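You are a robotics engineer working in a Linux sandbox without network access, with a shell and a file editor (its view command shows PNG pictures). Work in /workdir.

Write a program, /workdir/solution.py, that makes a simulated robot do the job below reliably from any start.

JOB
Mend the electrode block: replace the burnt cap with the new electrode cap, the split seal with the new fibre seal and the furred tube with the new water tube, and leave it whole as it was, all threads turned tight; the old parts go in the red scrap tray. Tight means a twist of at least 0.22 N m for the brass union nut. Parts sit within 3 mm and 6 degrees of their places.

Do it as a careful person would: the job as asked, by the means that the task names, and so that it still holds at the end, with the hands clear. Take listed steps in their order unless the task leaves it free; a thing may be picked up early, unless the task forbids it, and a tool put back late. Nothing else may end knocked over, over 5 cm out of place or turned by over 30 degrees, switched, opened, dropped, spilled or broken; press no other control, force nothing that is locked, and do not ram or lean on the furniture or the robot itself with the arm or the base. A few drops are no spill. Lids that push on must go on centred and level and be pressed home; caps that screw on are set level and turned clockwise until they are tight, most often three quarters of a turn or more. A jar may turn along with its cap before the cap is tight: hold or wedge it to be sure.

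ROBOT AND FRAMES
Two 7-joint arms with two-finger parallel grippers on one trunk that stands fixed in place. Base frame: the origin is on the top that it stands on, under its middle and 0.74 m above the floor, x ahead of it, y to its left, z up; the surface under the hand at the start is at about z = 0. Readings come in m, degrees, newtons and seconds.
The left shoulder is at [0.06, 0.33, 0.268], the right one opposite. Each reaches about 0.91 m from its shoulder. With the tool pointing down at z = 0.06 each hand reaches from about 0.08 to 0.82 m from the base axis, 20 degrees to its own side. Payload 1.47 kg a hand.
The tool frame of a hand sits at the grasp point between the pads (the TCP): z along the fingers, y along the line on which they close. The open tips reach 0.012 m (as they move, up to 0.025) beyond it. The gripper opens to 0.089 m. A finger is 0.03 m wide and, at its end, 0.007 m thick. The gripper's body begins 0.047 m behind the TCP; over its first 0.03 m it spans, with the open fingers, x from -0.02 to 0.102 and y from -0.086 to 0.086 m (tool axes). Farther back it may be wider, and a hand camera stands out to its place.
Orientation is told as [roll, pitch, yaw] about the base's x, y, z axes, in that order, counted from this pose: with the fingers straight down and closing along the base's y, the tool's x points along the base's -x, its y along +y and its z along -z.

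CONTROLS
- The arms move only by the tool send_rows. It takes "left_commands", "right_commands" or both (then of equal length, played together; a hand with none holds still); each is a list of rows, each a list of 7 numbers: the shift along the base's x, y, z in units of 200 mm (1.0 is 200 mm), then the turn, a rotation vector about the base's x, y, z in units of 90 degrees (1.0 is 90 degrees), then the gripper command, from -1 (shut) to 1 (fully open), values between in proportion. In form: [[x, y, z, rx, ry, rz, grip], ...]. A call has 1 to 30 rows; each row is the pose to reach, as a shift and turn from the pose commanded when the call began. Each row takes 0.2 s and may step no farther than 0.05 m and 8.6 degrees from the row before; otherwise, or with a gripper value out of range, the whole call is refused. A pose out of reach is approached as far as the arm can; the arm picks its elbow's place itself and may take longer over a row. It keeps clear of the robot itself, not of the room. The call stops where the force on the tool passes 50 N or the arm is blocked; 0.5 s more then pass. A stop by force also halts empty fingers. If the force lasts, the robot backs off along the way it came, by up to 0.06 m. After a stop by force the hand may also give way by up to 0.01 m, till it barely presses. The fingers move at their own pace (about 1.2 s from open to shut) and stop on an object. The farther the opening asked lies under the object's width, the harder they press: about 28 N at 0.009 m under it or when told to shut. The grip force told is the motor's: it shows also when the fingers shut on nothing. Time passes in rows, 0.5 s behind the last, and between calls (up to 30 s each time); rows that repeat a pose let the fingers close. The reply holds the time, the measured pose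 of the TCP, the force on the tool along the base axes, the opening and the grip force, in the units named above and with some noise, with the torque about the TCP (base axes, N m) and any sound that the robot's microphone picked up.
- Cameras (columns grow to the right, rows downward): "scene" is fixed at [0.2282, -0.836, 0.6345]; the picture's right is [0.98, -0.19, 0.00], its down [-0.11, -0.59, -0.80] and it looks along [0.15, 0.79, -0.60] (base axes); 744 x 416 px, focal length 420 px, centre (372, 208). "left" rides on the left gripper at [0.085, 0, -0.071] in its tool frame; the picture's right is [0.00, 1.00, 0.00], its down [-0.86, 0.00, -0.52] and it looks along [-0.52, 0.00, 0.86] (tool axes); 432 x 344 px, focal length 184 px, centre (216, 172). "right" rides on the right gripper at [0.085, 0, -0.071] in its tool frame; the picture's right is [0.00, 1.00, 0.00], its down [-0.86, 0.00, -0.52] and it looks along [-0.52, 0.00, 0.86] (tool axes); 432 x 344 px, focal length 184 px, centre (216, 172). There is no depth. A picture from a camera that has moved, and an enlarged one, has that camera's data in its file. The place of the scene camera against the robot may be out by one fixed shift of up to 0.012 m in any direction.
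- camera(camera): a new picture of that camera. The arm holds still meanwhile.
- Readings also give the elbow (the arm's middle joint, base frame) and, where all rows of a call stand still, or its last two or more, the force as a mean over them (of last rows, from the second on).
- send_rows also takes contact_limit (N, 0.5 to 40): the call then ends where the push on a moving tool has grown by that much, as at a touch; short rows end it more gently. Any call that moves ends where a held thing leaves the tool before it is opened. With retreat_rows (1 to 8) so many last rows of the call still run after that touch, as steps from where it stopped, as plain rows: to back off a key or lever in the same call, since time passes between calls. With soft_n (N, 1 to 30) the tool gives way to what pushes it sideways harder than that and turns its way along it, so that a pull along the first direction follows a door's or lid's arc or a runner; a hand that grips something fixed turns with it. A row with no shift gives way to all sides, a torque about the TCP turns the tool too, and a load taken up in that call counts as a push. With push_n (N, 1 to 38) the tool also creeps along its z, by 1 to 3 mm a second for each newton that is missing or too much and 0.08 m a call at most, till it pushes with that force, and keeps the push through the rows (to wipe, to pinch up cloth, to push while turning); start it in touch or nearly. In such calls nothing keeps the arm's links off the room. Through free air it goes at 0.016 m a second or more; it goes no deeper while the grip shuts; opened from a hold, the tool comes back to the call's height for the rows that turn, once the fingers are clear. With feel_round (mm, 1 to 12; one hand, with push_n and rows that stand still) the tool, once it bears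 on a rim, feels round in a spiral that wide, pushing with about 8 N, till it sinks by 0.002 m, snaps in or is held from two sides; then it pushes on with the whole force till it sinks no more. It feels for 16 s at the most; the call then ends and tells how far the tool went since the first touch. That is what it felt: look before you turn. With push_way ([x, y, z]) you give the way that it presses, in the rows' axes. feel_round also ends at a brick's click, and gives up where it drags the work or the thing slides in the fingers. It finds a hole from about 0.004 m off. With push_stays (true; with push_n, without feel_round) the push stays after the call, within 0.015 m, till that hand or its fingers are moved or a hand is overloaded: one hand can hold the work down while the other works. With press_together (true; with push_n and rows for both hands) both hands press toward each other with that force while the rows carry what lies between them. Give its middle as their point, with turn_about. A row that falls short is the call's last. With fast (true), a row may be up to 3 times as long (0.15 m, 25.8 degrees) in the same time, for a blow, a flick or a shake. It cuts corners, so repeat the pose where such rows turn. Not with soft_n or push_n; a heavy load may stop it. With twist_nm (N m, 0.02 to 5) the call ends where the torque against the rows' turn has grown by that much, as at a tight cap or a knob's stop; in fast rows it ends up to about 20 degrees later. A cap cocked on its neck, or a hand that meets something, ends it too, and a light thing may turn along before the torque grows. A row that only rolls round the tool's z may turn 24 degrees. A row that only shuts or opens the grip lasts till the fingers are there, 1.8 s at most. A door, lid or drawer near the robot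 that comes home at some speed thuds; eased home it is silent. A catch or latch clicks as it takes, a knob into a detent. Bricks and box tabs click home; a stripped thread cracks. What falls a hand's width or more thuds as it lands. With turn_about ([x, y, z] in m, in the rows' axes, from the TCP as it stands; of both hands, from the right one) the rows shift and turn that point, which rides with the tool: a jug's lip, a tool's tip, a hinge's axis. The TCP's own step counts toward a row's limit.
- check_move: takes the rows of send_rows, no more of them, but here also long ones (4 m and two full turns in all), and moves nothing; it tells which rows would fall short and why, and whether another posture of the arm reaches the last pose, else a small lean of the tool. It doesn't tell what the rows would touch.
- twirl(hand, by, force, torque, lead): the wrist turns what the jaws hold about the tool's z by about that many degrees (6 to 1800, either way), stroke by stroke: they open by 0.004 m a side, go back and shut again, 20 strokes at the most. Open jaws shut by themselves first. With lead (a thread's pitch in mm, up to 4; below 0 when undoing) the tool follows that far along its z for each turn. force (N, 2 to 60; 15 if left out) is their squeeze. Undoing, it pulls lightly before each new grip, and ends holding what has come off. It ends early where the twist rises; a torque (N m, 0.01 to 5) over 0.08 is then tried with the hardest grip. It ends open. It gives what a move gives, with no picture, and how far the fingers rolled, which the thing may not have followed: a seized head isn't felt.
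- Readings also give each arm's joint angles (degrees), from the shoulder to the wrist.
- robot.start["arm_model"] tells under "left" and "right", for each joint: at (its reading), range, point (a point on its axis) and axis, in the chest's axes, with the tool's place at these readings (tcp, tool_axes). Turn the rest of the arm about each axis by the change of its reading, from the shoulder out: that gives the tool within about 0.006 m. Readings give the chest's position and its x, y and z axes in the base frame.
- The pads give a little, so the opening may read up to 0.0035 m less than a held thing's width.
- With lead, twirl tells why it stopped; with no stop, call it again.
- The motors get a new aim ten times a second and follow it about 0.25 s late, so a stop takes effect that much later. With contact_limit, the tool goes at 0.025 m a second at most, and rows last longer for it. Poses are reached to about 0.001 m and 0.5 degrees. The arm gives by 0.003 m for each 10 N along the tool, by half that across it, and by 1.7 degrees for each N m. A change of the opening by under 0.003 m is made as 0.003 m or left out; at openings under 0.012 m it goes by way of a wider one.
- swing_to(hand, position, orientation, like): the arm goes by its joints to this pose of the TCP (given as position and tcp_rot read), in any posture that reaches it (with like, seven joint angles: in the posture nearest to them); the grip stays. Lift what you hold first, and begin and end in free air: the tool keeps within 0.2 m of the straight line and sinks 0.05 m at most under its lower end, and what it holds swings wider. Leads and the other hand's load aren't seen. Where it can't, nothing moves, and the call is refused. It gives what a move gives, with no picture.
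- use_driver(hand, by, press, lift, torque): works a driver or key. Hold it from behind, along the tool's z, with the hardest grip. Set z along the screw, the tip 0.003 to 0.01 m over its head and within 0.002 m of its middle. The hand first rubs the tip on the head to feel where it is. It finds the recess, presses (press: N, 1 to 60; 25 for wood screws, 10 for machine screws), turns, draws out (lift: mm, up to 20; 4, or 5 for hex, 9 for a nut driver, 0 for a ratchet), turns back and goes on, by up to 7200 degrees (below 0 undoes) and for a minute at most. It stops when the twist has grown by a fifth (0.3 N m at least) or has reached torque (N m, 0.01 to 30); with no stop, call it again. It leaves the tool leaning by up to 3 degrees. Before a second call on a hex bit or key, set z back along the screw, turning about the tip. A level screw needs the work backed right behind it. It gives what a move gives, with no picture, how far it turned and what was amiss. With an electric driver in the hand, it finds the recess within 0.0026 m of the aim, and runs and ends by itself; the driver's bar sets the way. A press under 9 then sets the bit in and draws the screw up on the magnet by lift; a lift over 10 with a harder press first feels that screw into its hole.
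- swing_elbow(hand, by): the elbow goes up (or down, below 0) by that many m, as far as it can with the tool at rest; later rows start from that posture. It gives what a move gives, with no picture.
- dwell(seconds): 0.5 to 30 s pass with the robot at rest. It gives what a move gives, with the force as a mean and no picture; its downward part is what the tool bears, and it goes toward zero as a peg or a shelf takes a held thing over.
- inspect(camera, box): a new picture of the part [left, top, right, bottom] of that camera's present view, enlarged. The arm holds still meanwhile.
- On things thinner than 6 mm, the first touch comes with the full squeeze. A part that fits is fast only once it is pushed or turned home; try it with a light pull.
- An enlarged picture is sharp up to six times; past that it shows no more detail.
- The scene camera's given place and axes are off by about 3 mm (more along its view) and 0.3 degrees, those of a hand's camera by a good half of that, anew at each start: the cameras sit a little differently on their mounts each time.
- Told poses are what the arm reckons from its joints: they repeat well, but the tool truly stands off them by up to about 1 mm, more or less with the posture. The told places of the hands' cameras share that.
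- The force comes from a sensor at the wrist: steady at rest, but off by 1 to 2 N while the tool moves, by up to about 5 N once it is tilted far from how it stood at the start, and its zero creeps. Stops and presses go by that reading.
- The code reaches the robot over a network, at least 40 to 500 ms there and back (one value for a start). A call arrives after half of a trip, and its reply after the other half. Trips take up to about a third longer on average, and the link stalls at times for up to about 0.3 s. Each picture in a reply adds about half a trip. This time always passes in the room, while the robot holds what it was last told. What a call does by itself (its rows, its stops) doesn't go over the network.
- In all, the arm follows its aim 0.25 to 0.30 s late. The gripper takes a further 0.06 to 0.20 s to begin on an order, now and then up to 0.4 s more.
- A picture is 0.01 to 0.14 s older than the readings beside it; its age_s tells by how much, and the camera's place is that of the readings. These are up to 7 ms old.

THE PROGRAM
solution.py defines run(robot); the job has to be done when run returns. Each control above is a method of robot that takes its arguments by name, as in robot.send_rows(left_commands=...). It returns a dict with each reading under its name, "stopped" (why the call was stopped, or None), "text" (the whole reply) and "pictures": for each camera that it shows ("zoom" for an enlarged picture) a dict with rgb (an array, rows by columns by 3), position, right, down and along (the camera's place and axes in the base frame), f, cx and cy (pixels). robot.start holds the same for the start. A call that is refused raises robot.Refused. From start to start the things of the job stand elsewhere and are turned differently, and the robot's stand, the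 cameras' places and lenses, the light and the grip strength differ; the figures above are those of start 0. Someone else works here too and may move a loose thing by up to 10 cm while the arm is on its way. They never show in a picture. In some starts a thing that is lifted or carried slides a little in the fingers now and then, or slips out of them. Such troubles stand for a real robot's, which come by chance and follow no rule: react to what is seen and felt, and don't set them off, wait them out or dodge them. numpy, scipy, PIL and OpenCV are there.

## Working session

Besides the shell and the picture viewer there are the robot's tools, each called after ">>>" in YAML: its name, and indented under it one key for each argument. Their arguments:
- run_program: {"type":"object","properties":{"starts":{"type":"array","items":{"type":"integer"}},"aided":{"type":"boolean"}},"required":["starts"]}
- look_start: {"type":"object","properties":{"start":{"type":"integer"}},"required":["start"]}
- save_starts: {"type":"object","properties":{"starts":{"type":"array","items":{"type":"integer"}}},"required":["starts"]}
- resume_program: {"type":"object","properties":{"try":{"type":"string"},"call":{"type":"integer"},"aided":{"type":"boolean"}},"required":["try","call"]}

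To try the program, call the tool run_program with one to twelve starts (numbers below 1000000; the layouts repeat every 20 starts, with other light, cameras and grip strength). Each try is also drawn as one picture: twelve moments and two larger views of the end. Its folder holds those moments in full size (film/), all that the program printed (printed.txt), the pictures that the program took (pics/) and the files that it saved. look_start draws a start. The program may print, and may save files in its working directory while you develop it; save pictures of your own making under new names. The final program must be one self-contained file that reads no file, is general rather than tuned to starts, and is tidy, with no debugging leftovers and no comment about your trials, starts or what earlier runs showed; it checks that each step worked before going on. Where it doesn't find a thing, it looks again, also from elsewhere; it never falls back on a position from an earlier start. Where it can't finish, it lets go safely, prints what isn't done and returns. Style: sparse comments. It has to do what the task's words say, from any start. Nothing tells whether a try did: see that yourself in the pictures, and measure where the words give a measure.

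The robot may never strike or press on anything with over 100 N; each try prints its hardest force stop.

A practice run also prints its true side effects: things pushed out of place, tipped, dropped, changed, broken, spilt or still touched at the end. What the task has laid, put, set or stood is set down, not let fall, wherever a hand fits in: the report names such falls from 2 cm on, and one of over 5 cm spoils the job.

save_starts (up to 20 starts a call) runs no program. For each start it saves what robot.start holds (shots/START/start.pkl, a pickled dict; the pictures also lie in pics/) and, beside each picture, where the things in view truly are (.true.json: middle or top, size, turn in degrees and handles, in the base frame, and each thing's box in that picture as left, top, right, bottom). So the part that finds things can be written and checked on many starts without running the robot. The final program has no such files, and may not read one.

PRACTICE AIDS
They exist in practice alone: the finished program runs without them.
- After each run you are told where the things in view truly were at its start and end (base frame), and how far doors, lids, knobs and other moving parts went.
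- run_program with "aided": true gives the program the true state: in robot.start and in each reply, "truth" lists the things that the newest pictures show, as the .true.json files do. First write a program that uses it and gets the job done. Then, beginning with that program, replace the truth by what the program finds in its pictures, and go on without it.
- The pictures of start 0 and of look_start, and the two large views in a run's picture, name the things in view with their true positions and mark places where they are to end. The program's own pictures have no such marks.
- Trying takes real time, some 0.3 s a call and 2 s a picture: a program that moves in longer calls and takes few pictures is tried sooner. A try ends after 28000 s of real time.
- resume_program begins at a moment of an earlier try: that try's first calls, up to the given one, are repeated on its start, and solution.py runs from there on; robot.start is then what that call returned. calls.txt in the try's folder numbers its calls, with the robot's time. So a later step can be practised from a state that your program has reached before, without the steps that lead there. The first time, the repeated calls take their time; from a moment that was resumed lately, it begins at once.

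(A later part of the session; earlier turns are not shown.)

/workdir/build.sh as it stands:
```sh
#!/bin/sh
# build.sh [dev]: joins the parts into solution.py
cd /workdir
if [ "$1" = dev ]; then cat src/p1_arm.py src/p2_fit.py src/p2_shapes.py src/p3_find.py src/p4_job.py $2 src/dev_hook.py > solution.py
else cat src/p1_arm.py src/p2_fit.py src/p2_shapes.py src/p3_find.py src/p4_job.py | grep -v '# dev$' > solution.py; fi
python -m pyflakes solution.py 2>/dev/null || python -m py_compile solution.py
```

```bash
cd /workdir && cat src/p4_job.py
```

```text
LOOKOUTS = [(20, 0.30, 135, 15), (-35, 0.34, -135, 10), (-55, 0.46, -135, 8), (-20, 0.44, -135, 8),
            (-65, 0.30, 0, 0), (-10, 0.30, 0, 0), (45, 0.30, 0, 0)]
HOPS = [(x, 0) for x in (0.8, -0.8, 1.6, -1.6)] + [
    (r * np.cos(a), r * np.sin(a)) for r, n in ((0.9, 6), (1.7, 12)) for a in np.arange(n) * 2 * np.pi / n if abs(np.sin(a)) > 0.1
] + [(x, 0) for x in (2.4, -2.4, 3.2, -3.2)]
THREAD_PITCH, STROKE = 0.002, 300


class Job:
    def __init__(self, robot):
        self.robot = robot
        self.left, self.right = Arm(robot, "left"), Arm(robot, "right")
        self.arm, self.bench = self.right, None
        self.views, self.scrapped = [], []
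        self.todo = ["the burnt cap is not replaced", "the split seal is not replaced", "the furred tube is not replaced"]

    def park(self):
        arm = self.arm
        if arm.p[2] < 0.2:
            arm.move(at_height(arm.aloft(arm.p), 0.21))
        p = at_height(arm.shoulder + 0.33 * heading(arm.sign * 50), 0.3)
        arm.swing(p, attitude(arm.yaw(p, -120)))

    def use(self, arm):
        if arm is not self.arm:
            self.park()
        self.arm = arm
        return arm

    def look_round(self, arms, lookouts=LOOKOUTS):
        for arm in arms:
            self.use(arm)
            for azimuth, radius, wrist, pitch in lookouts:
                if arm.p[2] < 0.2:
                    arm.move(at_height(arm.aloft(arm.p), 0.21))
                p = at_height(arm.shoulder + radius * heading(arm.sign * azimuth), 0.36)
                arm.swing(p, attitude(arm.yaw(p, wrist), pitch))
                self.views.insert(0, arm.look())
                yield self.views[0]

    def seek(self, find, name, views, arms):
        """The first find in these views, or else in new ones from all round."""
        for view in chain(list(views), self.look_round(arms)):
            for found in find(view):
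                return found
        raise Trouble(f"the {name} was not found")

    def overlook(self, point):
        arm = self.arm
        radius = arm.radius(point)
        radius, wrist = (max(radius + 0.05, 0.23), 0) if radius < 0.3 else (min(radius - 0.05, 0.62), -135)
        p = at_height(arm.shoulder + radius * heading(arm.azimuth(point)), 0.22)
        arm.travel(p, attitude(arm.yaw(p, wrist)))
        return arm.look()

    def survey(self):
        both = (self.left, self.right)
        list(self.look_round(both, LOOKOUTS[:2]))
        sockets = self.seek(find_sockets, "electrode block", self.views, both)
        holes, small_holes = self.seek(find_board, "parts board", self.views, both)
        self.bench = Bench(sockets, holes, small_holes, self.seek(find_tray, "scrap tray", self.views, both[::-1]))
        log('bench', sockets[0], holes[0], small_holes[0], self.bench.tray)  # dev

    def calibrate(self):
        """Learns how the hand's camera sits by viewing one electrode from opposite sides and two heights."""
        arm, socket = self.arm, self.bench.sockets[1]
        sightings = []
        arm.opening = 0.06
        arm.travel(at_height(socket, 0.24), attitude(arm.yaw(socket, 90)))
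        for wrist, z in ((90, 0.24), (-90, 0.24), (-90, 0.16), (90, 0.16)):
            arm.roll_to(wrist)
            if abs(arm.p[2] - z) > 0.01:
                arm.move(at_height(socket, z))
            view = arm.look(socket + UP * 0.09, 0.05)
            mount = freedoms(-0.002 * arm.R.T, -0.004 * arm.R.T, view.eye)
            sightings.append(Sighting(ELECTRODE, view, socket, UP, np.vstack([freedoms(np.diag([0.01, 0.01, 0.0003])), mount])))
        start = np.mean([search(s, 0.014, 2) for s in sightings], axis=0)
        amounts, quality = refine(sightings, start, (0.0012, 0.0012, 0.0008, 0.0005, 0.0003, 0.00018, 0.00012))
        log('calibrate', arm.side, amounts[:3] * [10, 10, .3], amounts[3:6] * 2, amounts[6:] * 0.23, quality)  # dev
        if quality < 0.3:
            raise Trouble("the electrodes could not be measured")
        arm.mount = arm.mount + amounts[3:] * np.repeat([0.002, 0.004], 3)
        self.bench.sockets += (sightings[0].pose(amounts)[0] - socket) * [1, 1, 0]

    def stance(self, point, grasp=(np.zeros(3), -UP), across=None):
        """The attitude with most room in which a part held like this stands upright at the point."""
        arm = self.arm
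        origin, axis = grasp
        tilt = np.cross(axis, -UP)
        upright = turned(tilt * np.arccos(np.clip(-axis[2], -1, 1)) / max(np.linalg.norm(tilt), 1e-9))

        def cost(wrist):
            R = arm.lean(point) @ attitude(arm.yaw(point, wrist)) @ upright
            askew = 0 if across is None else 20 * (R[:, 1] @ across) ** 2
            return self.bench.crowding(point - R @ origin, R, arm.opening) + askew + abs(wrist + 120) / 1000, wrist, R
        widest = 30 if arm.radius(point) < NEAR - 0.005 else 135
        return min(map(cost, range(-widest, widest + 1, 15)))[2]

    def locate(self, shape, origin, span=0.006, floor=-1.0, sway=0.0, both_sides=False):
        """Fits an upright shape near the origin; a view from the other side too cancels errors of height."""
        arm = self.arm
        middle, size = origin + UP * (max(shape.low, floor - origin[2]) + shape.high) / 2, shape.radius + span + 0.004
        size += 0.3 * (shape.high - shape.low)
        views = [arm.look(middle, size)]
        if both_sides:
            wrist = arm.wrist(arm.p, angles(arm.R)[0])
            arm.roll_to(np.clip(wrist - np.copysign(180, wrist), -140, 140))
            views.append(arm.look(middle, size))
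            arm.roll_to(wrist)
        ways = freedoms(np.diag([0.01, 0.01, 0.001 if both_sides else 0.0003]), sway * np.eye(3)[:2], origin)
        sightings = [Sighting(shape, view, origin, UP, ways, floor) for view in views]
        amounts, quality = refine(sightings, np.mean([search(s, span, 2) for s in sightings], axis=0))
        log('locate', arm.side, sightings[0].pose(amounts)[0] * 1000, 'off', (sightings[0].pose(amounts)[0] - origin) * 1000, np.degrees(sightings[0].pose(amounts)[1][:2]), 'q', round(quality, 2))  # dev
        return Fit(*sightings[0].pose(amounts), quality, views[0])

    def hover(self, part, across=None):
        arm = self.arm
        arm.opening = part.width + 0.016
        R = self.stance(part.origin, (UP * (part.grip + tip_reach(part.width)), -UP), across)
        arm.travel(part.origin + UP * part.grip - R[:, 2] * (tip_reach(part.width) + 0.06), R)
        return R

    def measure_socket(self, socket):
        self.hover(Part("electrode", ELECTRODE, COPPER, 0.038, 0.082, origin=socket))
        fit = self.locate(ELECTRODE, socket, both_sides=True)
        if fit.quality < 0.3:
            raise Trouble("an electrode could not be measured")
        return fit.origin

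    def regard(self):
        """Measures how the held part sits in the fingers."""
        arm, part = self.arm, self.arm.held
        origin, axis = arm.p + arm.R @ arm.grasp[0], arm.R @ arm.grasp[1]
        view = arm.look(origin + axis * part.shape.high / 2, part.shape.radius + 0.4 * part.shape.high + 0.008)
        x, y, z = arm.R.T
        ways = freedoms([0.003 * x, 0.003 * z, 0.0005 * y], [0.06 * y, 0.01 * x], arm.p + 0.018 * z)[[0, 1, 3, 2, 4]]
        sighting = Sighting(part.shape, view, origin, axis, ways)
        amounts, quality = refine([sighting], search(sighting, 0.005, 2))
        origin, axis = sighting.pose(amounts)
        seen = arm.R.T @ (origin - arm.p), arm.R.T @ axis
        log('regard', part.name, 'nominal', arm.grasp[0] * 1000, np.degrees(arm.grasp[1][:2]), 'seen', seen[0] * 1000, np.degrees(seen[1][:2]), 'q', round(quality, 2), 'w', arm.width)  # dev
        return seen, quality

    def grip(self, part, R):
        """Goes down round the measured part and takes hold of it."""
        arm = self.arm
        p = part.origin + part.axis * part.grip - R[:, 2] * tip_reach(part.width)
        arm.settle(p - R[:, 2] * np.linalg.norm(arm.p - p), R)
        clear = part.shape.high - part.grip + 0.006
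        arm.move(p - R[:, 2] * clear, R)
        if arm.move(p, R, step=0.005, contact_limit=6):
            raise Trouble(f"the fingers met something at the {part.name}")
        arm.settle(p, R)
        arm.jaws(part.squeeze)
        log('grip', part.name, arm.width, arm.squeeze)  # dev
        if arm.squeeze < 3 or not -0.0058 < arm.width - part.width < 0.0015:
            raise Trouble(f"the {part.name} is not between the fingers")
        self.hold(part)

    def hold(self, part):
        arm = self.arm
        arm.held = part
        arm.grasp = arm.R.T @ (part.origin - arm.p) * [1, 0, 1], unit(arm.R.T @ part.axis * [1, 0, 1])
        seen, _ = self.regard()
        self.first_seen = seen
        part.origin = None

    def let_go(self):
        arm, part = self.arm, self.arm.held
        part.origin, part.axis = arm.p + arm.R @ arm.grasp[0], UP
        arm.held = None
        arm.jaws(part.width + 0.012)

    def poise(self, seat, height, exact=True):
        """Carries the held part till it hangs upright at that height over its seat."""
        arm = self.arm
        R = self.stance(seat, arm.grasp)
        arm.travel(seat + UP * (height + 0.015) - R @ arm.grasp[0], R)
        seen, _ = self.regard()
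        arm.grasp = tuple(nominal + now - first for nominal, now, first in zip(arm.grasp, seen, self.first_seen))
        self.first_seen = seen
        if exact:
            arm.settle(seat + UP * height, self.stance(seat, arm.grasp), arm.grasp[0])

    def underside(self):
        return self.arm.p + self.arm.R @ self.arm.grasp[0]

    def insert(self, seat, height, slack, limit=3.0):
        """Lowers the held part into its seat; where it lands on a rim, it tries again a little aside."""
        arm = self.arm
        self.poise(seat, height)
        R, rest = arm.R, arm.force
        for hop in HOPS:
            touched = arm.feel(UP * (seat[2] - 0.004 - self.underside()[2]), limit, step=0.003)
            gap = self.underside()[2] - seat[2]
            log('insert', arm.held.name, touched, (self.underside() - seat) * 1000, arm.force - rest)  # dev
            if gap < slack:
                return
            arm.move(arm.p + UP * 0.002)
            aside = (R[:, :2] @ hop) * [0.001, 0.001, 0]
            arm.settle(seat + aside + UP * (gap + 0.002), R, arm.grasp[0])
        raise Trouble(f"the {arm.held.name} does not go in")

    def set_down(self, spot):
        arm = self.arm
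        self.poise(spot, 0.004, exact=False)
        arm.move(arm.p + UP * (spot[2] + 0.005 - self.underside()[2]))
        arm.feel(-UP * 0.012)
        log('set down', (self.underside() - spot) * 1000)  # dev
        part = arm.held
        self.let_go()
        part.origin[2] = spot[2]

    def scrap(self):
        arm = self.arm
        tray = self.bench.tray = self.seek(find_tray, "scrap tray", [self.overlook(self.bench.tray.middle)], [arm])
        along = heading(tray.heading)
        along = along * np.sign(along[1])
        self.set_down(at_height(tray.middle + along * 0.04 * (len(self.scrapped) - 1), TRAY_FLOOR))
        self.scrapped.append(True)

    def fetch(self, part, z, arms, across=None):
        """Finds a loose part, wherever it stands by now, and grips it."""
        def guesses():
            if part.origin is not None:
                yield part.origin, True
            for view in chain(list(self.views) if part.origin is None else [], [None], self.look_round(arms)):
                for guess in self.bench.patches(view or self.arm.look(), part, z):
                    yield guess, False
        for guess, sure in guesses():
            arm = self.use(min(arms, key=lambda arm: arm.radius(guess)))
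            if not sure:
                near = [p for p in self.bench.patches(self.overlook(guess), part, z) if apart(p, guess) < 0.02]
                if not near:
                    continue
                guess = near[0]
            part.origin = guess
            for _ in range(3):
                R = self.hover(part, across)
                fit = self.locate(part.shape, part.origin, span=0.01)
                if fit.quality < 0.45:
                    break
                off, part.origin = apart(fit.origin, part.origin), fit.origin
                if off < 0.005:
                    return self.grip(part, R)
        raise Trouble(f"the {part.name} was not found")

    def change_cap(self):
        arm = self.use(self.right)
        self.calibrate()
        index = int(np.argmax([sum(BURNT(view.colours(socket[None] + UP * 0.118))[0] for view in self.views) for socket in self.bench.sockets]))
        socket = self.measure_socket(self.bench.sockets[index])
        burnt = Part("burnt cap", CAP, BURNT, 0.02, 0.002, origin=socket + UP * SEAT["cap"])
        self.grip(burnt, self.hover(burnt))
        arm.move(arm.p + UP * 0.018, step=0.004)
        self.scrap()
        arm = self.use(self.left)
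        self.calibrate()
        socket = self.measure_socket(self.bench.sockets[index])
        cap = Part("new cap", CAP, COPPER, 0.02, 0.002)
        self.fetch(cap, 0.0, [self.left])
        self.insert(socket + UP * SEAT["cap"], 0.011, 0.004, limit=6)
        self.let_go()
        arm.travel(socket + UP * 0.162, self.stance(socket + UP * 0.155))
        arm.jaws(0)
        arm.feel(-UP * 0.014, step=0.001)
        log('cap top', arm.p[2] - socket[2])  # dev
        arm.send([(np.zeros(3), np.zeros(3))] * 12, push_n=22, soft_n=2)
        arm.move(arm.p + UP * 0.015)
        arm.settle(socket + UP * 0.158, arm.R)
        arm.feel(-UP * 0.01, step=0.001)
        log('cap top', arm.p[2] - socket[2])  # dev
        self.todo.pop(0)

    def unscrew(self, nut):
        arm = self.arm
        seat = nut.origin
        p = seat + UP * (nut.grip + tip_reach(nut.width))
        arm.opening = 0.05
        arm.travel(at_height(p, 0.16), attitude(arm.yaw(p, -STROKE / 2)))
        arm.move(p)
        for stroke in range(8):
            arm.roll_to(-STROKE / 2)
            arm.settle(at_height(p, max(p[2], arm.p[2])), attitude(angles(arm.R)[0]))
            arm.jaws(0)
            arm.roll(STROKE, rise=THREAD_PITCH * STROKE / 360)
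            log('undo', stroke, arm.force, arm.torque, arm.width, arm.joints)  # dev
            if stroke >= 3:
                here = arm.p
                if not arm.feel(UP * 0.006, 4):
                    nut.origin = arm.p - UP * (nut.grip + tip_reach(nut.width))
                    nut.origin[:2] = seat[:2]
                    return self.hold(nut)
                arm.move(here)
            arm.jaws(0.048)
        raise Trouble("the nut does not come off")

    def tighten(self, socket):
        arm = self.arm
        p = socket + UP * 0.0882
        for stroke in range(8):
            arm.roll_to(STROKE / 2)
            arm.settle(p, attitude(angles(arm.R)[0]))
            rest = arm.torque[2]
            arm.jaws(0.0335)
            stopped = arm.roll(-STROKE, rise=-THREAD_PITCH * STROKE / 360, twist_nm=0.08)
            log('screw', stroke, stopped, arm.wrist(arm.p, angles(arm.R)[0]), arm.force, arm.torque, arm.width, DEV['reply']['left_grip_force'])  # dev
            if stopped:
                arm.jaws(0)
                twists = []
                while len(twists) < 20 and arm.wrist(arm.p, angles(arm.R)[0]) > -165 and max(twists, default=0) < 0.31:
                    arm.roll(-1.5)
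                    twists.append(arm.torque[2] - rest)
                log('twists', np.array(twists))  # dev
                if max(twists, default=0) > 0.27:
                    return arm.jaws(0.05)
            arm.jaws(0.048)
        raise Trouble("the nut does not get tight")

    def centre_seal(self, socket):
        """Pinches the seal across the way that it is off, till the shank can pass it."""
        arm = self.arm
        seal = Part("seal", SEAL, BLUE, 0.03, 0.001, origin=socket + UP * SEAT["seal"])
        for _ in range(4):
            self.hover(seal)
            off = self.locate(SEAL, seal.origin).origin - seal.origin
            if np.hypot(*off[:2]) < 0.0006:
                return
            R = self.hover(seal, np.cross(UP, unit(off * [1, 1, 0])))
            p = seal.origin + UP * (seal.grip + tip_reach(seal.width))
            arm.move(p, R)
            arm.settle(p, R)
            arm.jaws(0.026)
            arm.jaws(0.04)

    def service(self, index):
        arm, bench = self.use(self.left), self.bench
        socket = self.measure_socket(bench.sockets[index])
        hole = min(bench.holes, key=lambda hole: apart(hole, socket))
        self.hover(Part("hole", HOLE, None, 0.02, 0.035, origin=hole))
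        hole = self.locate(HOLE, hole, span=0.008, both_sides=True).origin
        nut = Part("nut", NUT, BRASS, 0.038, 0.008, origin=socket + UP * SEAT["nut"])
        self.unscrew(nut)
        self.set_down(bench.free_spot(arm, socket))
        shank = Part("shank", SHANK, COPPER, 0.02, 0.0346, origin=socket + UP * SEAT["shank"])
        self.grip(shank, self.hover(shank))
        arm.move(arm.p + UP * 0.04, step=0.01)
        self.insert(hole - UP * 0.013, 0.016, 0.005)
        self.let_go()
        arm = self.use(self.right)
        if index == 1:
            old = Part("split seal", SEAL, BURNT, 0.03, 0.0008, 0.025, origin=bench.sockets[index] + UP * SEAT["seal"])
        else:
            old = Part("furred tube", TUBE, BURNT, 0.008, 0.038, origin=bench.sockets[index] + UP * SEAT["tube"])
        R = self.hover(old)
        old.origin = self.locate(old.shape, old.origin, floor=0.052).origin
        self.grip(old, R)
        arm.move(arm.p + UP * 0.04, step=0.01)
        self.scrap()
        arm = self.use(self.left)
        if index == 1:
            self.fetch(Part("new seal", SEAL, BLUE, 0.03, 0.0008, 0.025), 0.026, [arm], bench.inward)
            self.insert(socket + UP * SEAT["seal"], 0.023, 0.003, limit=2)
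        else:
            tube = Part("new tube", TUBE, None, 0.008, 0.038, origin=at_height(bench.small_holes[0], 0.006))
            R = self.hover(tube)
            fit = self.locate(TUBE, tube.origin, span=0.008, floor=BOARD_TOP, sway=0.02, both_sides=True)
            tube.origin, tube.axis = fit.origin, fit.axis
            self.grip(tube, R)
            arm.move(arm.p + UP * 0.02, step=0.01)
            self.insert(socket + UP * SEAT["tube"], 0.038, 0.005, limit=2)
        self.let_go()
        self.centre_seal(socket)
        R = self.hover(shank)
        shank.origin = self.locate(SHANK, shank.origin, floor=0.024, both_sides=True).origin
        self.grip(shank, R)
        arm.move(arm.p + UP * 0.02, step=0.01)
        self.insert(socket + UP * SEAT["shank"], 0.037, 0.003)
        self.let_go()
        self.fetch(nut, 0.0, [arm])
        self.insert(socket + UP * (SEAT["nut"] + 0.0065), 0.07, 0.003)
        self.let_go()
        self.tighten(socket)
        self.todo.pop(0)

    def mend(self):
        self.survey()
        self.change_cap()
        for index in (1, 2):
            self.service(index)


def run(robot):
    job = Job(robot)
    try:
        job.mend()
    except Trouble as trouble:
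        print(f"Stopped: {trouble}; {'; '.join(job.todo)}.")
        log(job.arm.p, job.arm.width, job.arm.text.split('\n')[0][:200])  # dev
        job.arm.held = None  # dev
        job.arm.look()  # dev
        robot.dwell(seconds=2)  # dev
        job.overlook(job.arm.p)  # dev
    job.park()
```

```bash
cd /workdir && sed -i 's/SEAL, BURNT, 0.03, 0.0008, 0.025/SEAL, BURNT, 0.03, -0.001, 0.025/; s/SEAL, BLUE, 0.03, 0.0008, 0.025/SEAL, BLUE, 0.03, -0.001, 0.025/; s/Part("seal", SEAL, BLUE, 0.03, 0.001,/Part("seal", SEAL, BLUE, 0.03, -0.001,/' src/p4_job.py && grep -n "SEAL, B" src/p4_job.py && ./build.sh dev && ls runs | tail -8; cat tmp/dv.py tmp/show.py tmp/cat.py
```

```text
325:        seal = Part("seal", SEAL, BLUE, 0.03, -0.001, origin=socket + UP * SEAT["seal"])
354:            old = Part("split seal", SEAL, BURNT, 0.03, -0.001, 0.025, origin=bench.sockets[index] + UP * SEAT["seal"])
364:            self.fetch(Part("new seal", SEAL, BLUE, 0.03, -0.001, 0.025), 0.026, [arm], bench.inward)
013_start0
014_start0
015_start8
016_start22
017_start22
018_start21
018_start23
019_start23
import pickle, glob, types, sys
exec(open('/workdir/src/p1_arm.py').read()); exec(open('/workdir/src/p2_fit.py').read()); exec(open('/workdir/src/p2_shapes.py').read()); exec(open('/workdir/src/p3_find.py').read())
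np.set_printoptions(precision=2, suppress=True, linewidth=160)
def load(f, mount=None):
    p = pickle.load(open(glob.glob(f)[0], 'rb'))
    v = View(p, types.SimpleNamespace(p=p['p'], R=p['R'], width=p['width'], mount=p.get('mount', np.zeros(6)) if mount is None else mount), p.get('white', None if p['P'] is None else np.float32([140,133,124]))); v.d = p
    return v
def draw(v, shape, o, a, k=2, pad=0.004):
    P, N = shape.contour(o, a, v.eye); P = P[v.shows(P)]
    u = v.project(P)
    im = cv2.resize(v.rgb[..., ::-1], None, fx=k, fy=k, interpolation=cv2.INTER_CUBIC)
    im = np.clip(255 * (im / 255.) ** 0.7, 0, 255).astype(np.uint8)
    for x, y in (u + 0.5) * k - 0.5: cv2.circle(im, (int(round(x)), int(round(y))), 1 if k > 2 else 0, (0, 255, 0), -1)
    lo = np.maximum((u.min(0) - 12) * k, 0).astype(int); hi = ((u.max(0) + 12) * k).astype(int)
    return im[lo[1]:hi[1], lo[0]:hi[0]]
def sheet(ims, out='/workdir/tmp/a.png', W=1500):
    rows = [[]]
    for i in ims:
        if sum(j.shape[1] for j in rows[-1]) + i.shape[1] > W and rows[-1]: rows.append([])
        rows[-1].append(i)
    R = []
    for r in rows:
        H = max(i.shape[0] for i in r); r = np.hstack([np.pad(i, ((0, H - i.shape[0]), (0, 0), (0, 0))) for i in r])
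        R.append(np.pad(r, ((0, 0), (0, max(0, W - r.shape[1])), (0, 0)))[:, :W])
    cv2.imwrite(out, np.vstack(R))
import sys,pickle,cv2,numpy as np
out,cols,w=sys.argv[1],int(sys.argv[2]),int(sys.argv[3])
ims=[]
for f in sys.argv[4:]:
    i=pickle.load(open(f,'rb'))['rgb'][...,::-1].copy(); i=cv2.resize(i,(w,int(w*344/432)),interpolation=cv2.INTER_AREA)
    cv2.putText(i,f.split('/')[-1][:-4],(3,12),0,0.4,(0,255,0),1); ims.append(i)
while len(ims)%cols: ims.append(np.zeros_like(ims[0]))
cv2.imwrite(out,np.vstack([np.hstack(ims[k:k+cols]) for k in range(0,len(ims),cols)]))
import sys, cv2, numpy as np
# usage: cat.py out cols width files...
out,cols,w=sys.argv[1],int(sys.argv[2]),int(sys.argv[3])
ims=[]
for f in sys.argv[4:]:
    i=cv2.imread(f); h=int(i.shape[0]*w/i.shape[1]); i=cv2.resize(i,(w,h),interpolation=cv2.INTER_CUBIC if w>i.shape[1] else cv2.INTER_AREA)
    cv2.putText(i,f.split('/')[-1][:-4],(3,14),0,0.45,(0,255,0),1); ims.append(i)
H=max(i.shape[0] for i in ims)
ims=[np.pad(i,((0,H-i.shape[0]),(0,0),(0,0))) for i in ims]
while len(ims)%cols: ims.append(np.zeros_like(ims[0]))
cv2.imwrite(out,np.vstack([np.hstack(ims[k:k+cols]) for k in range(0,len(ims),cols)]))
```

View /workdir/start0/pics/000_scene.png

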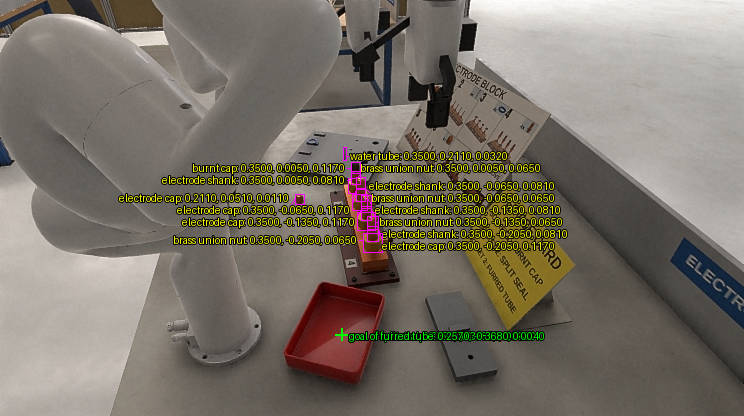

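>>> run_program:
  starts: [23]
  aided: true

```text
start 23: the program crashed; ended at 1168 s after 701 calls; force stops 0; side effects: block shank2 is still touched; block cap2 is still touched; picture: runs/020_start23/film.png
truly, at the start (base frame, m): electrode shank middle [0.4, 0.105, 0.081], turned -90.0 degrees; fibre seal middle [0.244, 0.36, 0.028], turned -66.0 degrees; electrode shank middle [0.4, 0.035, 0.081], turned -90.0 degrees; water tube middle [0.38, 0.355, 0.032], turned -66.0 degrees; electrode shank middle [0.4, -0.035, 0.081], turned -90.0 degrees; electrode shank middle [0.4, -0.105, 0.081], turned -90.0 degrees; brass union nut middle [0.4, 0.105, 0.065], turned -90.0 degrees; electrode cap middle [0.308, -0.044, 0.011], turned 98.0 degrees; brass union nut middle [0.4, 0.035, 0.065], turned -90.0 degrees; electrode cap middle [0.4, 0.035, 0.117], turned -90.0 degrees; brass union nut middle [0.4, -0.035, 0.065], turned -90.0 degrees; electrode cap middle [0.4, -0.035, 0.117], turned -90.0 degrees; brass union nut middle [0.4, -0.105, 0.065], turned -90.0 degrees; electrode cap middle [0.4, -0.105, 0.117], turned -90.0 degrees; burnt cap middle [0.4, 0.105, 0.117], turned -90.0 degrees; scrap tray top [0.28, -0.272, 0.004], turned -104.0 degrees
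truly, at the end (base frame, m): electrode shank middle [0.4, 0.105, 0.081], turned -90.0 degrees; electrode shank middle [0.4, 0.035, 0.081], turned 88.0 degrees; water tube middle [0.399, -0.035, 0.056], turned 113.0 degrees; fibre seal middle [0.399, -0.039, 0.064], turned -96.0 degrees; electrode shank middle [0.403, -0.041, 0.152], turned -146.0 degrees; electrode shank middle [0.4, -0.105, 0.081], turned -90.0 degrees; brass union nut middle [0.4, 0.105, 0.065], turned -90.0 degrees; brass union nut middle [0.4, 0.035, 0.065], turned -41.0 degrees; electrode cap middle [0.4, 0.035, 0.117], turned 88.0 degrees; brass union nut middle [0.28, -0.04, 0.011], turned 104.0 degrees; electrode cap middle [0.406, -0.042, 0.187], turned -147.0 degrees; brass union nut middle [0.4, -0.105, 0.065], turned -90.0 degrees; electrode cap middle [0.4, -0.105, 0.117], turned -90.0 degrees; burnt cap middle [0.269, -0.313, 0.015], turned -151.0 degrees; furred tube middle [0.292, -0.234, 0.03], turned -96.0 degrees; red scrap tray middle [0.28, -0.272, 0.018], turned -104.0 degrees
.53 13.59] [-0.1  0.   0. ]
[1082s c630 p70] insert shank True [-0.27  1.73  3.2 ] [ 0.4 -0.1  0.1]
[1088s c635 p70] insert shank True [0.22 1.53 3.29] [-0.2  0.1  0. ]
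[1093s c639 p70] insert shank True [1.52 1.03 3.09] [-0.8  0.6  0.9]
[1100s c645 p70] insert shank True [2.29 1.05 5.19] [-0.7  3.6  0.8]
[1107s c651 p70] insert shank True [1.71 0.77 8.31] [-0.3  1.4 -0.2]
[1114s c657 p70] insert shank True [ 1.18  0.9  10.21] [-0.1  1.4  0.6]
[1121s c663 p70] insert shank True [0.81 1.07 7.71] [ 0.2  2.5 -0.3]
[1128s c669 p70] insert shank True [-0.4   1.27 10.3 ] [-0.3  2.  -0.1]
[1136s c675 p70] insert shank True [-0.17  1.22  6.79] [-0.1  3.2 -0.1]
[1143s c681 p70] insert shank True [-0.57  1.3   7.59] [ 0.3  2.9 -0.3]
[1150s c687 p70] insert shank True [3.6  0.48 9.89] [-0.4  1.4  0. ]
[1157s c693 p70] insert shank True [-2.34  1.68  9.3 ] [ 1.8  1.6 -0.1]
Stopped: the shank does not go in; the furred tube is not replaced.
[1163s c698 p70] [ 0.4  -0.04  0.12] 0.0195 clock: 1162.7
[1168s c701 p71] send_rows ["left hand out of reach, approached as far as the arm can: row 4 (row 4: the arm would meet the robot's body; short by 0.031 m and 4.0 degrees)"]
Traceback (most recent call last):
  File "solution.py", line 994, in run
    job.mend()
    ~~~~~~~~^^
  File "solution.py", line 988, in mend
    self.service(index)
    ~~~~~~~~~~~~^^^^^^^
  File "solution.py", line 976, in service
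    self.insert(socket + UP * SEAT["shank"], 0.037, 0.003)
    ~~~~~~~~~~~^^^^^^^^^^^^^^^^^^^^^^^^^^^^^^^^^^^^^^^^^^^
  File "solution.py", line 800, in insert
    raise Trouble(f"the {arm.held.name} does not go in")
<run_path>.Trouble: the shank does not go in

During handling of the above exception, another exception occurred:

Traceback (most recent call last):
  File "solution.py", line 1035, in run
    _run(Spy(robot))
    ~~~~^^^^^^^^^^^^
  File "solution.py", line 1001, in run
    job.overlook(job.arm.p)  # dev
    ~~~~~~~~~~~~^^^^^^^^^^^
  File "solution.py", line 651, in overlook
    arm.travel(p, attitude(arm.yaw(p, wrist)))
    ~~~~~~~~~~^^^^^^^^^^^^^^^^^^^^^^^^^^^^^^^^
  File "solution.py", line 198, in travel
    raise Trouble(f"the {self.side} arm did not get to {np.round(p, 3)}")
<run_path>.Trouble: the left arm did not get to [ 0.37 -0.    0.22]
```

```bash
cd /workdir && cut -c1-210 runs/020_start23/printed.txt | head -120
```

```text
[34s c10 p3] bench [0.4 0.1 0. ] [0.38 0.49 0.02] [0.38 0.35 0.02] Blob(middle=array([ 0.28, -0.27,  0.03]), length=np.float64(0.1754302593835089), width=np.float64(0.13180623082000945), heading=75.363479614257
[50s c18 p7] calibrate right [1.05 1.91 0.02] [-1.25  1.47  1.04] [-0.1   0.08 -0.03] 0.5983733539891557
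[65s c23 p9] locate right [400.48 105.53  -0.05] off [-1.62 -0.93 -0.05] [0. 0.] q 0.55
[81s c35 p9] grip burnt cap 0.0195 27.8
[81s c36 p10] regard burnt cap nominal [-0.68  0.   27.35] [-0.1  0. ] seen [-0.04  0.28 27.25] [-4.34 -0.11] q 0.82 w 0.0195
[84s c37 p10] send_rows ['heard: pop']
[94s c41 p12] regard burnt cap nominal [-0.68  0.   27.35] [-0.1  0. ] seen [-0.72 -0.42 27.36] [-3.18  0.  ] q 0.84 w 0.0195
[98s c43 p12] set down [-0.51 -0.05 -0.15]
[118s c54 p16] calibrate left [-2.19 -1.41  0.02] [-1.15  0.79  0.98] [-0.02 -0.17 -0.01] 0.5263157894736842
[133s c59 p18] locate left [400.38 104.96   0.47] off [-0.15 -2.28  0.47] [0. 0.] q 0.48
[139s c63 p20] locate left [308.47 -44.57   0.03] off [ 0.12 -0.23  0.03] [0. 0.] q 0.78
[149s c70 p20] grip new cap 0.0201 27.8
[149s c71 p21] regard new cap nominal [ 0.14 -0.   27.47] [ 0. -0.] seen [ 1.09 -0.62 27.1 ] [-3.96 -0.02] q 0.84 w 0.0201
[154s c73 p22] regard new cap nominal [ 0.14 -0.   27.47] [ 0. -0.] seen [ 0.76 -0.13 27.42] [-3.27 -0.04] q 0.84 w 0.0201
[161s c78 p22] insert new cap True [-0.09 -0.33  6.64] [-0.1 -0.2 -0.1]
[168s c84 p22] insert new cap True [ 0.01 -0.93  6.84] [0. 0. 0.]
[176s c90 p22] insert new cap True [0.91 0.67 7.94] [-0.2  0.  -0.2]
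[180s c93 p22] insert new cap True [-0.09 -0.83  6.24] [-0.3  0.6  0.5]
[187s c99 p22] insert new cap True [-0.11  0.53  6.14] [-1.5 -2.1  0.3]
[194s c105 p22] insert new cap True [-0.41  0.43  0.64] [-0.6  0.3  1.3]
[204s c109 p22] cap top 0.15282622921753727
[207s c110 p22] send_rows ['heard: snap']
[215s c116 p22] cap top 0.15152622921753728
[224s c121 p24] locate left [400.4   34.92   0.1 ] off [-0.6  -2.32  0.1 ] [0. 0.] q 0.58
[234s c126 p26] locate left [458.87 325.05  18.25] off [-0.27  0.26 -0.75] [0. 0.] q 0.66
[250s c134 p26] undo 0 [-0.9  3.1  0.9] [ 0.03 -0.17  0.01] 0.0372 [ 36.4   8.6   4.5 131.8  -1.3  39.6 151.5]
[261s c138 p26] undo 1 [-0.4  3.3  0.6] [-0.08 -0.12 -0.04] 0.0381 [ 35.3   8.6   5.7 131.5  -2.   40.2 151.9]
[276s c146 p26] undo 2 [-1.9 -2.  -0.9] [-0.11 -0.14 -0.04] 0.0381 [ 34.7   8.3   6.2 131.5  -1.3  40.3 151.1]
[291s c154 p26] undo 3 [-1.   0.5 -0.5] [-0.08 -0.14 -0.01] 0.0372 [ 34.1   8.    6.8 131.7  -1.5  40.3 151.1]
[293s c156 p27] regard nut nominal [-0.18 -0.   32.4 ] [-0.1  0. ] seen [-0.71 -0.28 33.67] [-0.9   0.17] q 0.59 w 0.0372
[304s c159 p28] regard nut nominal [-0.18 -0.   32.4 ] [-0.1  0. ] seen [-0.67 -1.   33.89] [-0.41  0.23] q 0.77 w 0.0372
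[308s c161 p28] set down [ 0.37 -1.95  0.68]
[328s c174 p28] grip shank 0.0201 28.6
[328s c175 p29] regard shank nominal [ 0.41 -0.   59.11] [ 0.2 -0. ] seen [ 0.82 -0.04 58.92] [-0.   -0.46] q 0.52 w 0.0201
[334s c178 p30] regard shank nominal [ 0.41 -0.   59.11] [ 0.2 -0. ] seen [ 0.72  0.01 59.51] [-0.19 -0.16] q 0.54 w 0.0201
[342s c183 p30] insert shank True [-0.21  0.04  0.16] [-0.3 -0.1  1.4]
[354s c188 p31] locate right [400.86  35.36  61.89] off [-0.13 -1.88 -0.11] [0. 0.] q 0.71
[369s c199 p31] grip split seal 0.0288 13.4
[369s c200 p32] regard split seal nominal [-0.22 -0.   24.11] [-0.1 -0. ] seen [-0.15  0.28 23.96] [ 0.67 -0.08] q 0.67 w 0.0288
[382s c205 p34] regard split seal nominal [-0.22 -0.   24.11] [-0.1 -0. ] seen [ 0.18  0.32 25.1 ] [ 0.13 -0.05] q 0.72 w 0.0288
[385s c207 p34] set down [ 0.8  -0.12  0.75]
[398s c214 p36] locate left [243.77 359.64  25.91] off [ 0.64  0.3  -0.09] [0. 0.] q 0.74
[414s c225 p36] grip new seal 0.0295 15.9
[414s c226 p37] regard new seal nominal [-0.41 -0.   24.61] [-1.1 -0. ] seen [-0.59  0.57 24.05] [-0.65 -0.4 ] q 0.79 w 0.0295
[422s c228 p38] regard new seal nominal [-0.41 -0.   24.61] [-1.1 -0. ] seen [-0.47  0.18 23.97] [-0.52 -0.25] q 0.79 w 0.0295
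[430s c233 p38] insert new seal True [ 0.05 -1.09 -0.41] [-0.1 -0.1  0.6]
[433s c236 p39] locate left [400.77  34.58  61.76] off [ 0.38 -0.34 -0.34] [0. 0.] q 0.62
[444s c241 p41] locate left [458.86 324.55   5.68] off [ 0.2  -0.55  0.27] [0. 0.] q 0.62
[459s c252 p41] grip shank 0.0201 28.0
[459s c253 p42] regard shank nominal [ 1.25 -0.   59.42] [-0.1  0. ] seen [ 0.69 -0.4  59.35] [0.49 0.04] q 0.53 w 0.0201
[470s c257 p43] regard shank nominal [ 1.25 -0.   59.42] [-0.1  0. ] seen [ 0.44 -0.1  58.97] [ 0.13 -0.09] q 0.62 w 0.0201
[476s c260 p43] insert shank True [ 0.3   0.   -0.04] [ 0.2 -0.1  1. ]
[487s c264 p44] locate left [280.05  28.78  -0.77] off [-0.31  0.74 -0.77] [0. 0.] q 0.67
[499s c272 p44] grip nut 0.0372 26.9
[499s c273 p45] regard nut nominal [-0.01  0.   32.98] [0. 0.] seen [-0.34 -0.56 33.19] [-0.3   0.03] q 0.78 w 0.0372
[504s c275 p46] regard nut nominal [-0.01  0.   32.98] [0. 0.] seen [ 0.26 -0.38 33.46] [-0.51  0.06] q 0.75 w 0.0372
[519s c280 p46] insert nut True [-0.06  0.52 -1.55] [-0.1  0.1  1.3]
[533s c288 p46] screw 0 False -150.52019788781013 [-3.   1.8 -0.5] [ 0.1  -0.12  0.02] 0.0381 16.2
[552s c296 p46] screw 1 False -150.30930039116504 [ 0.2  2.7 -0.4] [ 0.01 -0.1   0.04] 0.0372 13.6
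[569s c304 p46] screw 2 False -150.01187721030908 [-1.3  0.5 -0.2] [ 0.03 -0.11  0.04] 0.0375 15.5
[585s c312 p46] screw 3 True -44.27534733893896 [-2.1 -1.1 -0.3] [ 0.07 -0.17 -0.11] 0.0375 16.2
[596s c321 p46] twists [0.16 0.2  0.15 0.17 0.24 0.29 0.26 0.33]
[607s c327 p48] locate left [400.05 -35.4   -0.48] off [-1.41 -2.65 -0.48] [0. 0.] q 0.57
[618s c332 p50] locate left [458.76 324.69  17.56] off [-0.38 -0.11 -1.44] [0. 0.] q 0.57
[632s c339 p50] undo 0 [-0.4  2.5  1.1] [ 0.07 -0.14  0.01] 0.0375 [ 173.1  -30.  -122.2  118.6  -33.3   49.9  173.6]
[647s c347 p50] undo 1 [-0.3 -0.7  0.2] [ 0.04 -0.08 -0.01] 0.0381 [ 171.9  -30.6 -120.8  118.5  -34.3   50.5  173.1]
[660s c353 p50] undo 2 [-0.3  2.4  0.9] [ 0.1   0.03 -0.01] 0.0375 [ 171.7  -30.8 -120.3  118.2  -34.4   51.   174.2]
[671s c357 p50] undo 3 [-1.   2.7  1.4] [ 0.1  -0.12  0.  ] 0.0375 [ 171.5  -30.8 -120.   118.1  -34.4   51.5  174.1]
[673s c359 p51] regard nut nominal [ 0.07  0.   32.4 ] [ 0.4 -0. ] seen [-0.77 -0.2  33.27] [-0.79  0.13] q 0.58 w 0.0375
[684s c362 p52] regard nut nominal [ 0.07  0.   32.4 ] [ 0.4 -0. ] seen [-0.48 -0.48 38.89] [-0.93  0.19] q 0.82 w 0.0372
[688s c364 p52] set down [-0.49  0.14  0.38]
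[704s c373 p52] grip shank 0.0201 28.4
[704s c374 p53] regard shank nominal [ 0.12  0.   60.27] [-0.1 -0. ] seen [ 0.87  0.16 60.56] [-0.41 -0.43] q 0.54 w 0.0201
[710s c377 p54] regard shank nominal [ 0.12  0.   60.27] [-0.1 -0. ] seen [ 1.06 -0.34 59.76] [-0.15 -0.13] q 0.57 w 0.0201
[718s c382 p54] insert shank True [0.8  0.03 1.77] [-0.1 -0.1  1.7]
[732s c387 p55] locate right [400.41 -34.29  30.04] off [-1.05 -1.53  0.04] [0. 0.] q 0.99
[746s c397 p55] grip furred tube 0.0081 28.0
[746s c398 p56] regard furred tube nominal [ 0.31  0.   63.26] [-0.2  0. ] seen [ 0.94 -0.15 62.44] [-0.66 -0.21] q 0.53 w 0.0081
[760s c403 p58] regard furred tube nominal [ 0.31  0.   63.26] [-0.2  0. ] seen [-1.69 -0.28 63.13] [0.72 0.14] q 0.74 w 0.0077
[763s c405 p58] set down [ 1.4  -1.64 -0.66]
[780s c413 p60] locate left [379.56 355.5    5.88] off [ 0.16  1.69 -0.12] [-0.12 -0.11] q 0.89
[789s c420 p60] grip new tube 0.0081 28.1
[789s c421 p61] regard new tube nominal [-0.25 -0.   63.52] [ 0.15 -0.  ] seen [-0.21 -0.25 63.93] [-0.63  0.19] q 0.66 w 0.0081
[797s c424 p62] regard new tube nominal [-0.25 -0.   63.52] [ 0.15 -0.  ] seen [ 1.26 -0.04 61.06] [ 1.26 -0.31] q 0.86 w 0.0077
[808s c429 p62] insert new tube True [-0.19 -0.42 19.16] [-0.1  0.1  0.9]
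[816s c435 p62] insert new tube True [ 0.91  0.38 19.16] [-0.4  0.   0.8]
[820s c438 p62] insert new tube True [-0.19 -0.32 18.96] [0.  0.1 1. ]
[826s c443 p62] insert new tube True [ 1.31  0.68 19.16] [-0.3  0.   0.9]
[829s c446 p62] insert new tube True [-0.99 -1.32 19.16] [-0.3  0.2  0.9]
[836s c452 p62] insert new tube True [ 1.61 -0.42 18.96] [-0.1  0.   0.7]
[843s c458 p62] insert new tube True [ 0.01 -1.62 18.96] [-0.1 -0.1  1. ]
[850s c464 p62] insert new tube True [-0.69 -0.02 19.16] [-0.2 -0.1  0.6]
[854s c467 p62] insert new tube True [ 0.01  0.58 18.96] [0.  0.1 0.7]
[861s c473 p62] insert new tube True [ 2.41  0.48 19.16] [0.  0.  0.7]
[868s c479 p62] insert new tube True [ 2.31 -0.72 18.96] [ 0.  -0.1  0.7]
[875s c485 p62] insert new tube True [ 1.11 -1.62 18.86] [-0.1  0.   0.7]
[882s c491 p62] insert new tube True [ 1.01 -1.82 18.96] [-0.2 -0.1  0.6]
[886s c494 p62] insert new tube True [-0.49 -1.52 18.96] [-0.3 -0.3  0.5]
[893s c500 p62] insert new tube True [-1.49 -0.42 18.86] [-0.2  0.1  0.4]
[900s c506 p62] insert new tube True [-2.19  0.58 18.86] [-0.1 -0.1  0.4]
[904s c509 p62] insert new tube True [-0.69  0.98 18.76] [-0.2 -0.5  0.3]
[911s c515 p62] insert new tube True [-1.09  2.28 18.76] [-0.2  0.   0.6]
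[920s c521 p62] insert new tube True [1.41 1.98 2.86] [ 0.3 -0.5  0.7]
[927s c524 p63] locate left [400.72 -35.44  61.44] off [ 0.67 -0.04 -0.08] [0. 0.] q 0.6
[943s c534 p64] locate left [400.99 -35.34  61.44] off [ 0.94  0.07 -0.08] [0. 0.] q 0.6
[959s c544 p65] locate left [401.27 -35.66  61.44] off [ 1.22 -0.26 -0.09] [0. 0.] q 0.61
[972s c554 p66] locate left [400.36 -35.18  61.48] off [ 0.31  0.22 -0.04] [0. 0.] q 0.6
[984s c559 p68] locate left [459.46 325.62   6.32] off [-0.09  0.91 -0.01] [0. 0.] q 0.42
[999s c570 p68] grip shank 0.0201 28.0
[999s c571 p69] regard shank nominal [ 1.16 -0.   59.88] [-0.4  0. ] seen [ 1.37 -0.35 60.4 ] [-0.62 -0.05] q 0.54 w 0.0201
[1009s c575 p70] regard shank nominal [ 1.16 -0.   59.88] [-0.4  0. ] seen [ 0.69  0.52 58.91] [-0.3  -0.32] q 0.61 w 0.0201
[1014s c576 p70] send_rows ["left hand out of reach, approached as far as the arm can: row 15 (row 15: the arm would meet the robot's body; short by 0.001 m and 8.0 degrees)"]
[1015s c577 p70] send_rows ["left hand out of reach, approached as far as the arm can: row 1 (row 1: the arm would meet the robot's body; short by 0.002 m and 8.0 degrees)"]
[1016s c578 p70] send_rows ["left hand out of reach, approached as far as the arm can: row 1 (row 1: the arm would meet the robot's body; short by 0.002 m and 8.0 degrees)"]
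[1018s c579 p70] send_rows ["left hand out of reach, approached as far as the arm can: row 1 (row 1: the arm would meet the robot's body; short by 0.002 m and 8.0 degrees)"]
[1021s c580 p70] insert shank True [-0.16 -0.27 15.9 ] [0.  0.2 0.1]
[1028s c586 p70] insert shank True [ 0.52  0.83 14.99] [-0.2  0.  -0.1]
[1033s c590 p70] insert shank True [ 0.92 -0.17 15.89] [ 0.1  0.  -0.1]
[1038s c594 p70] insert shank True [-0.15  0.42 15.6 ] [1.6 1.5 1.1]
[1042s c597 p70] insert shank True [ 2.02 -0.07 15.69] [ 0.   0.1 -0.1]
```

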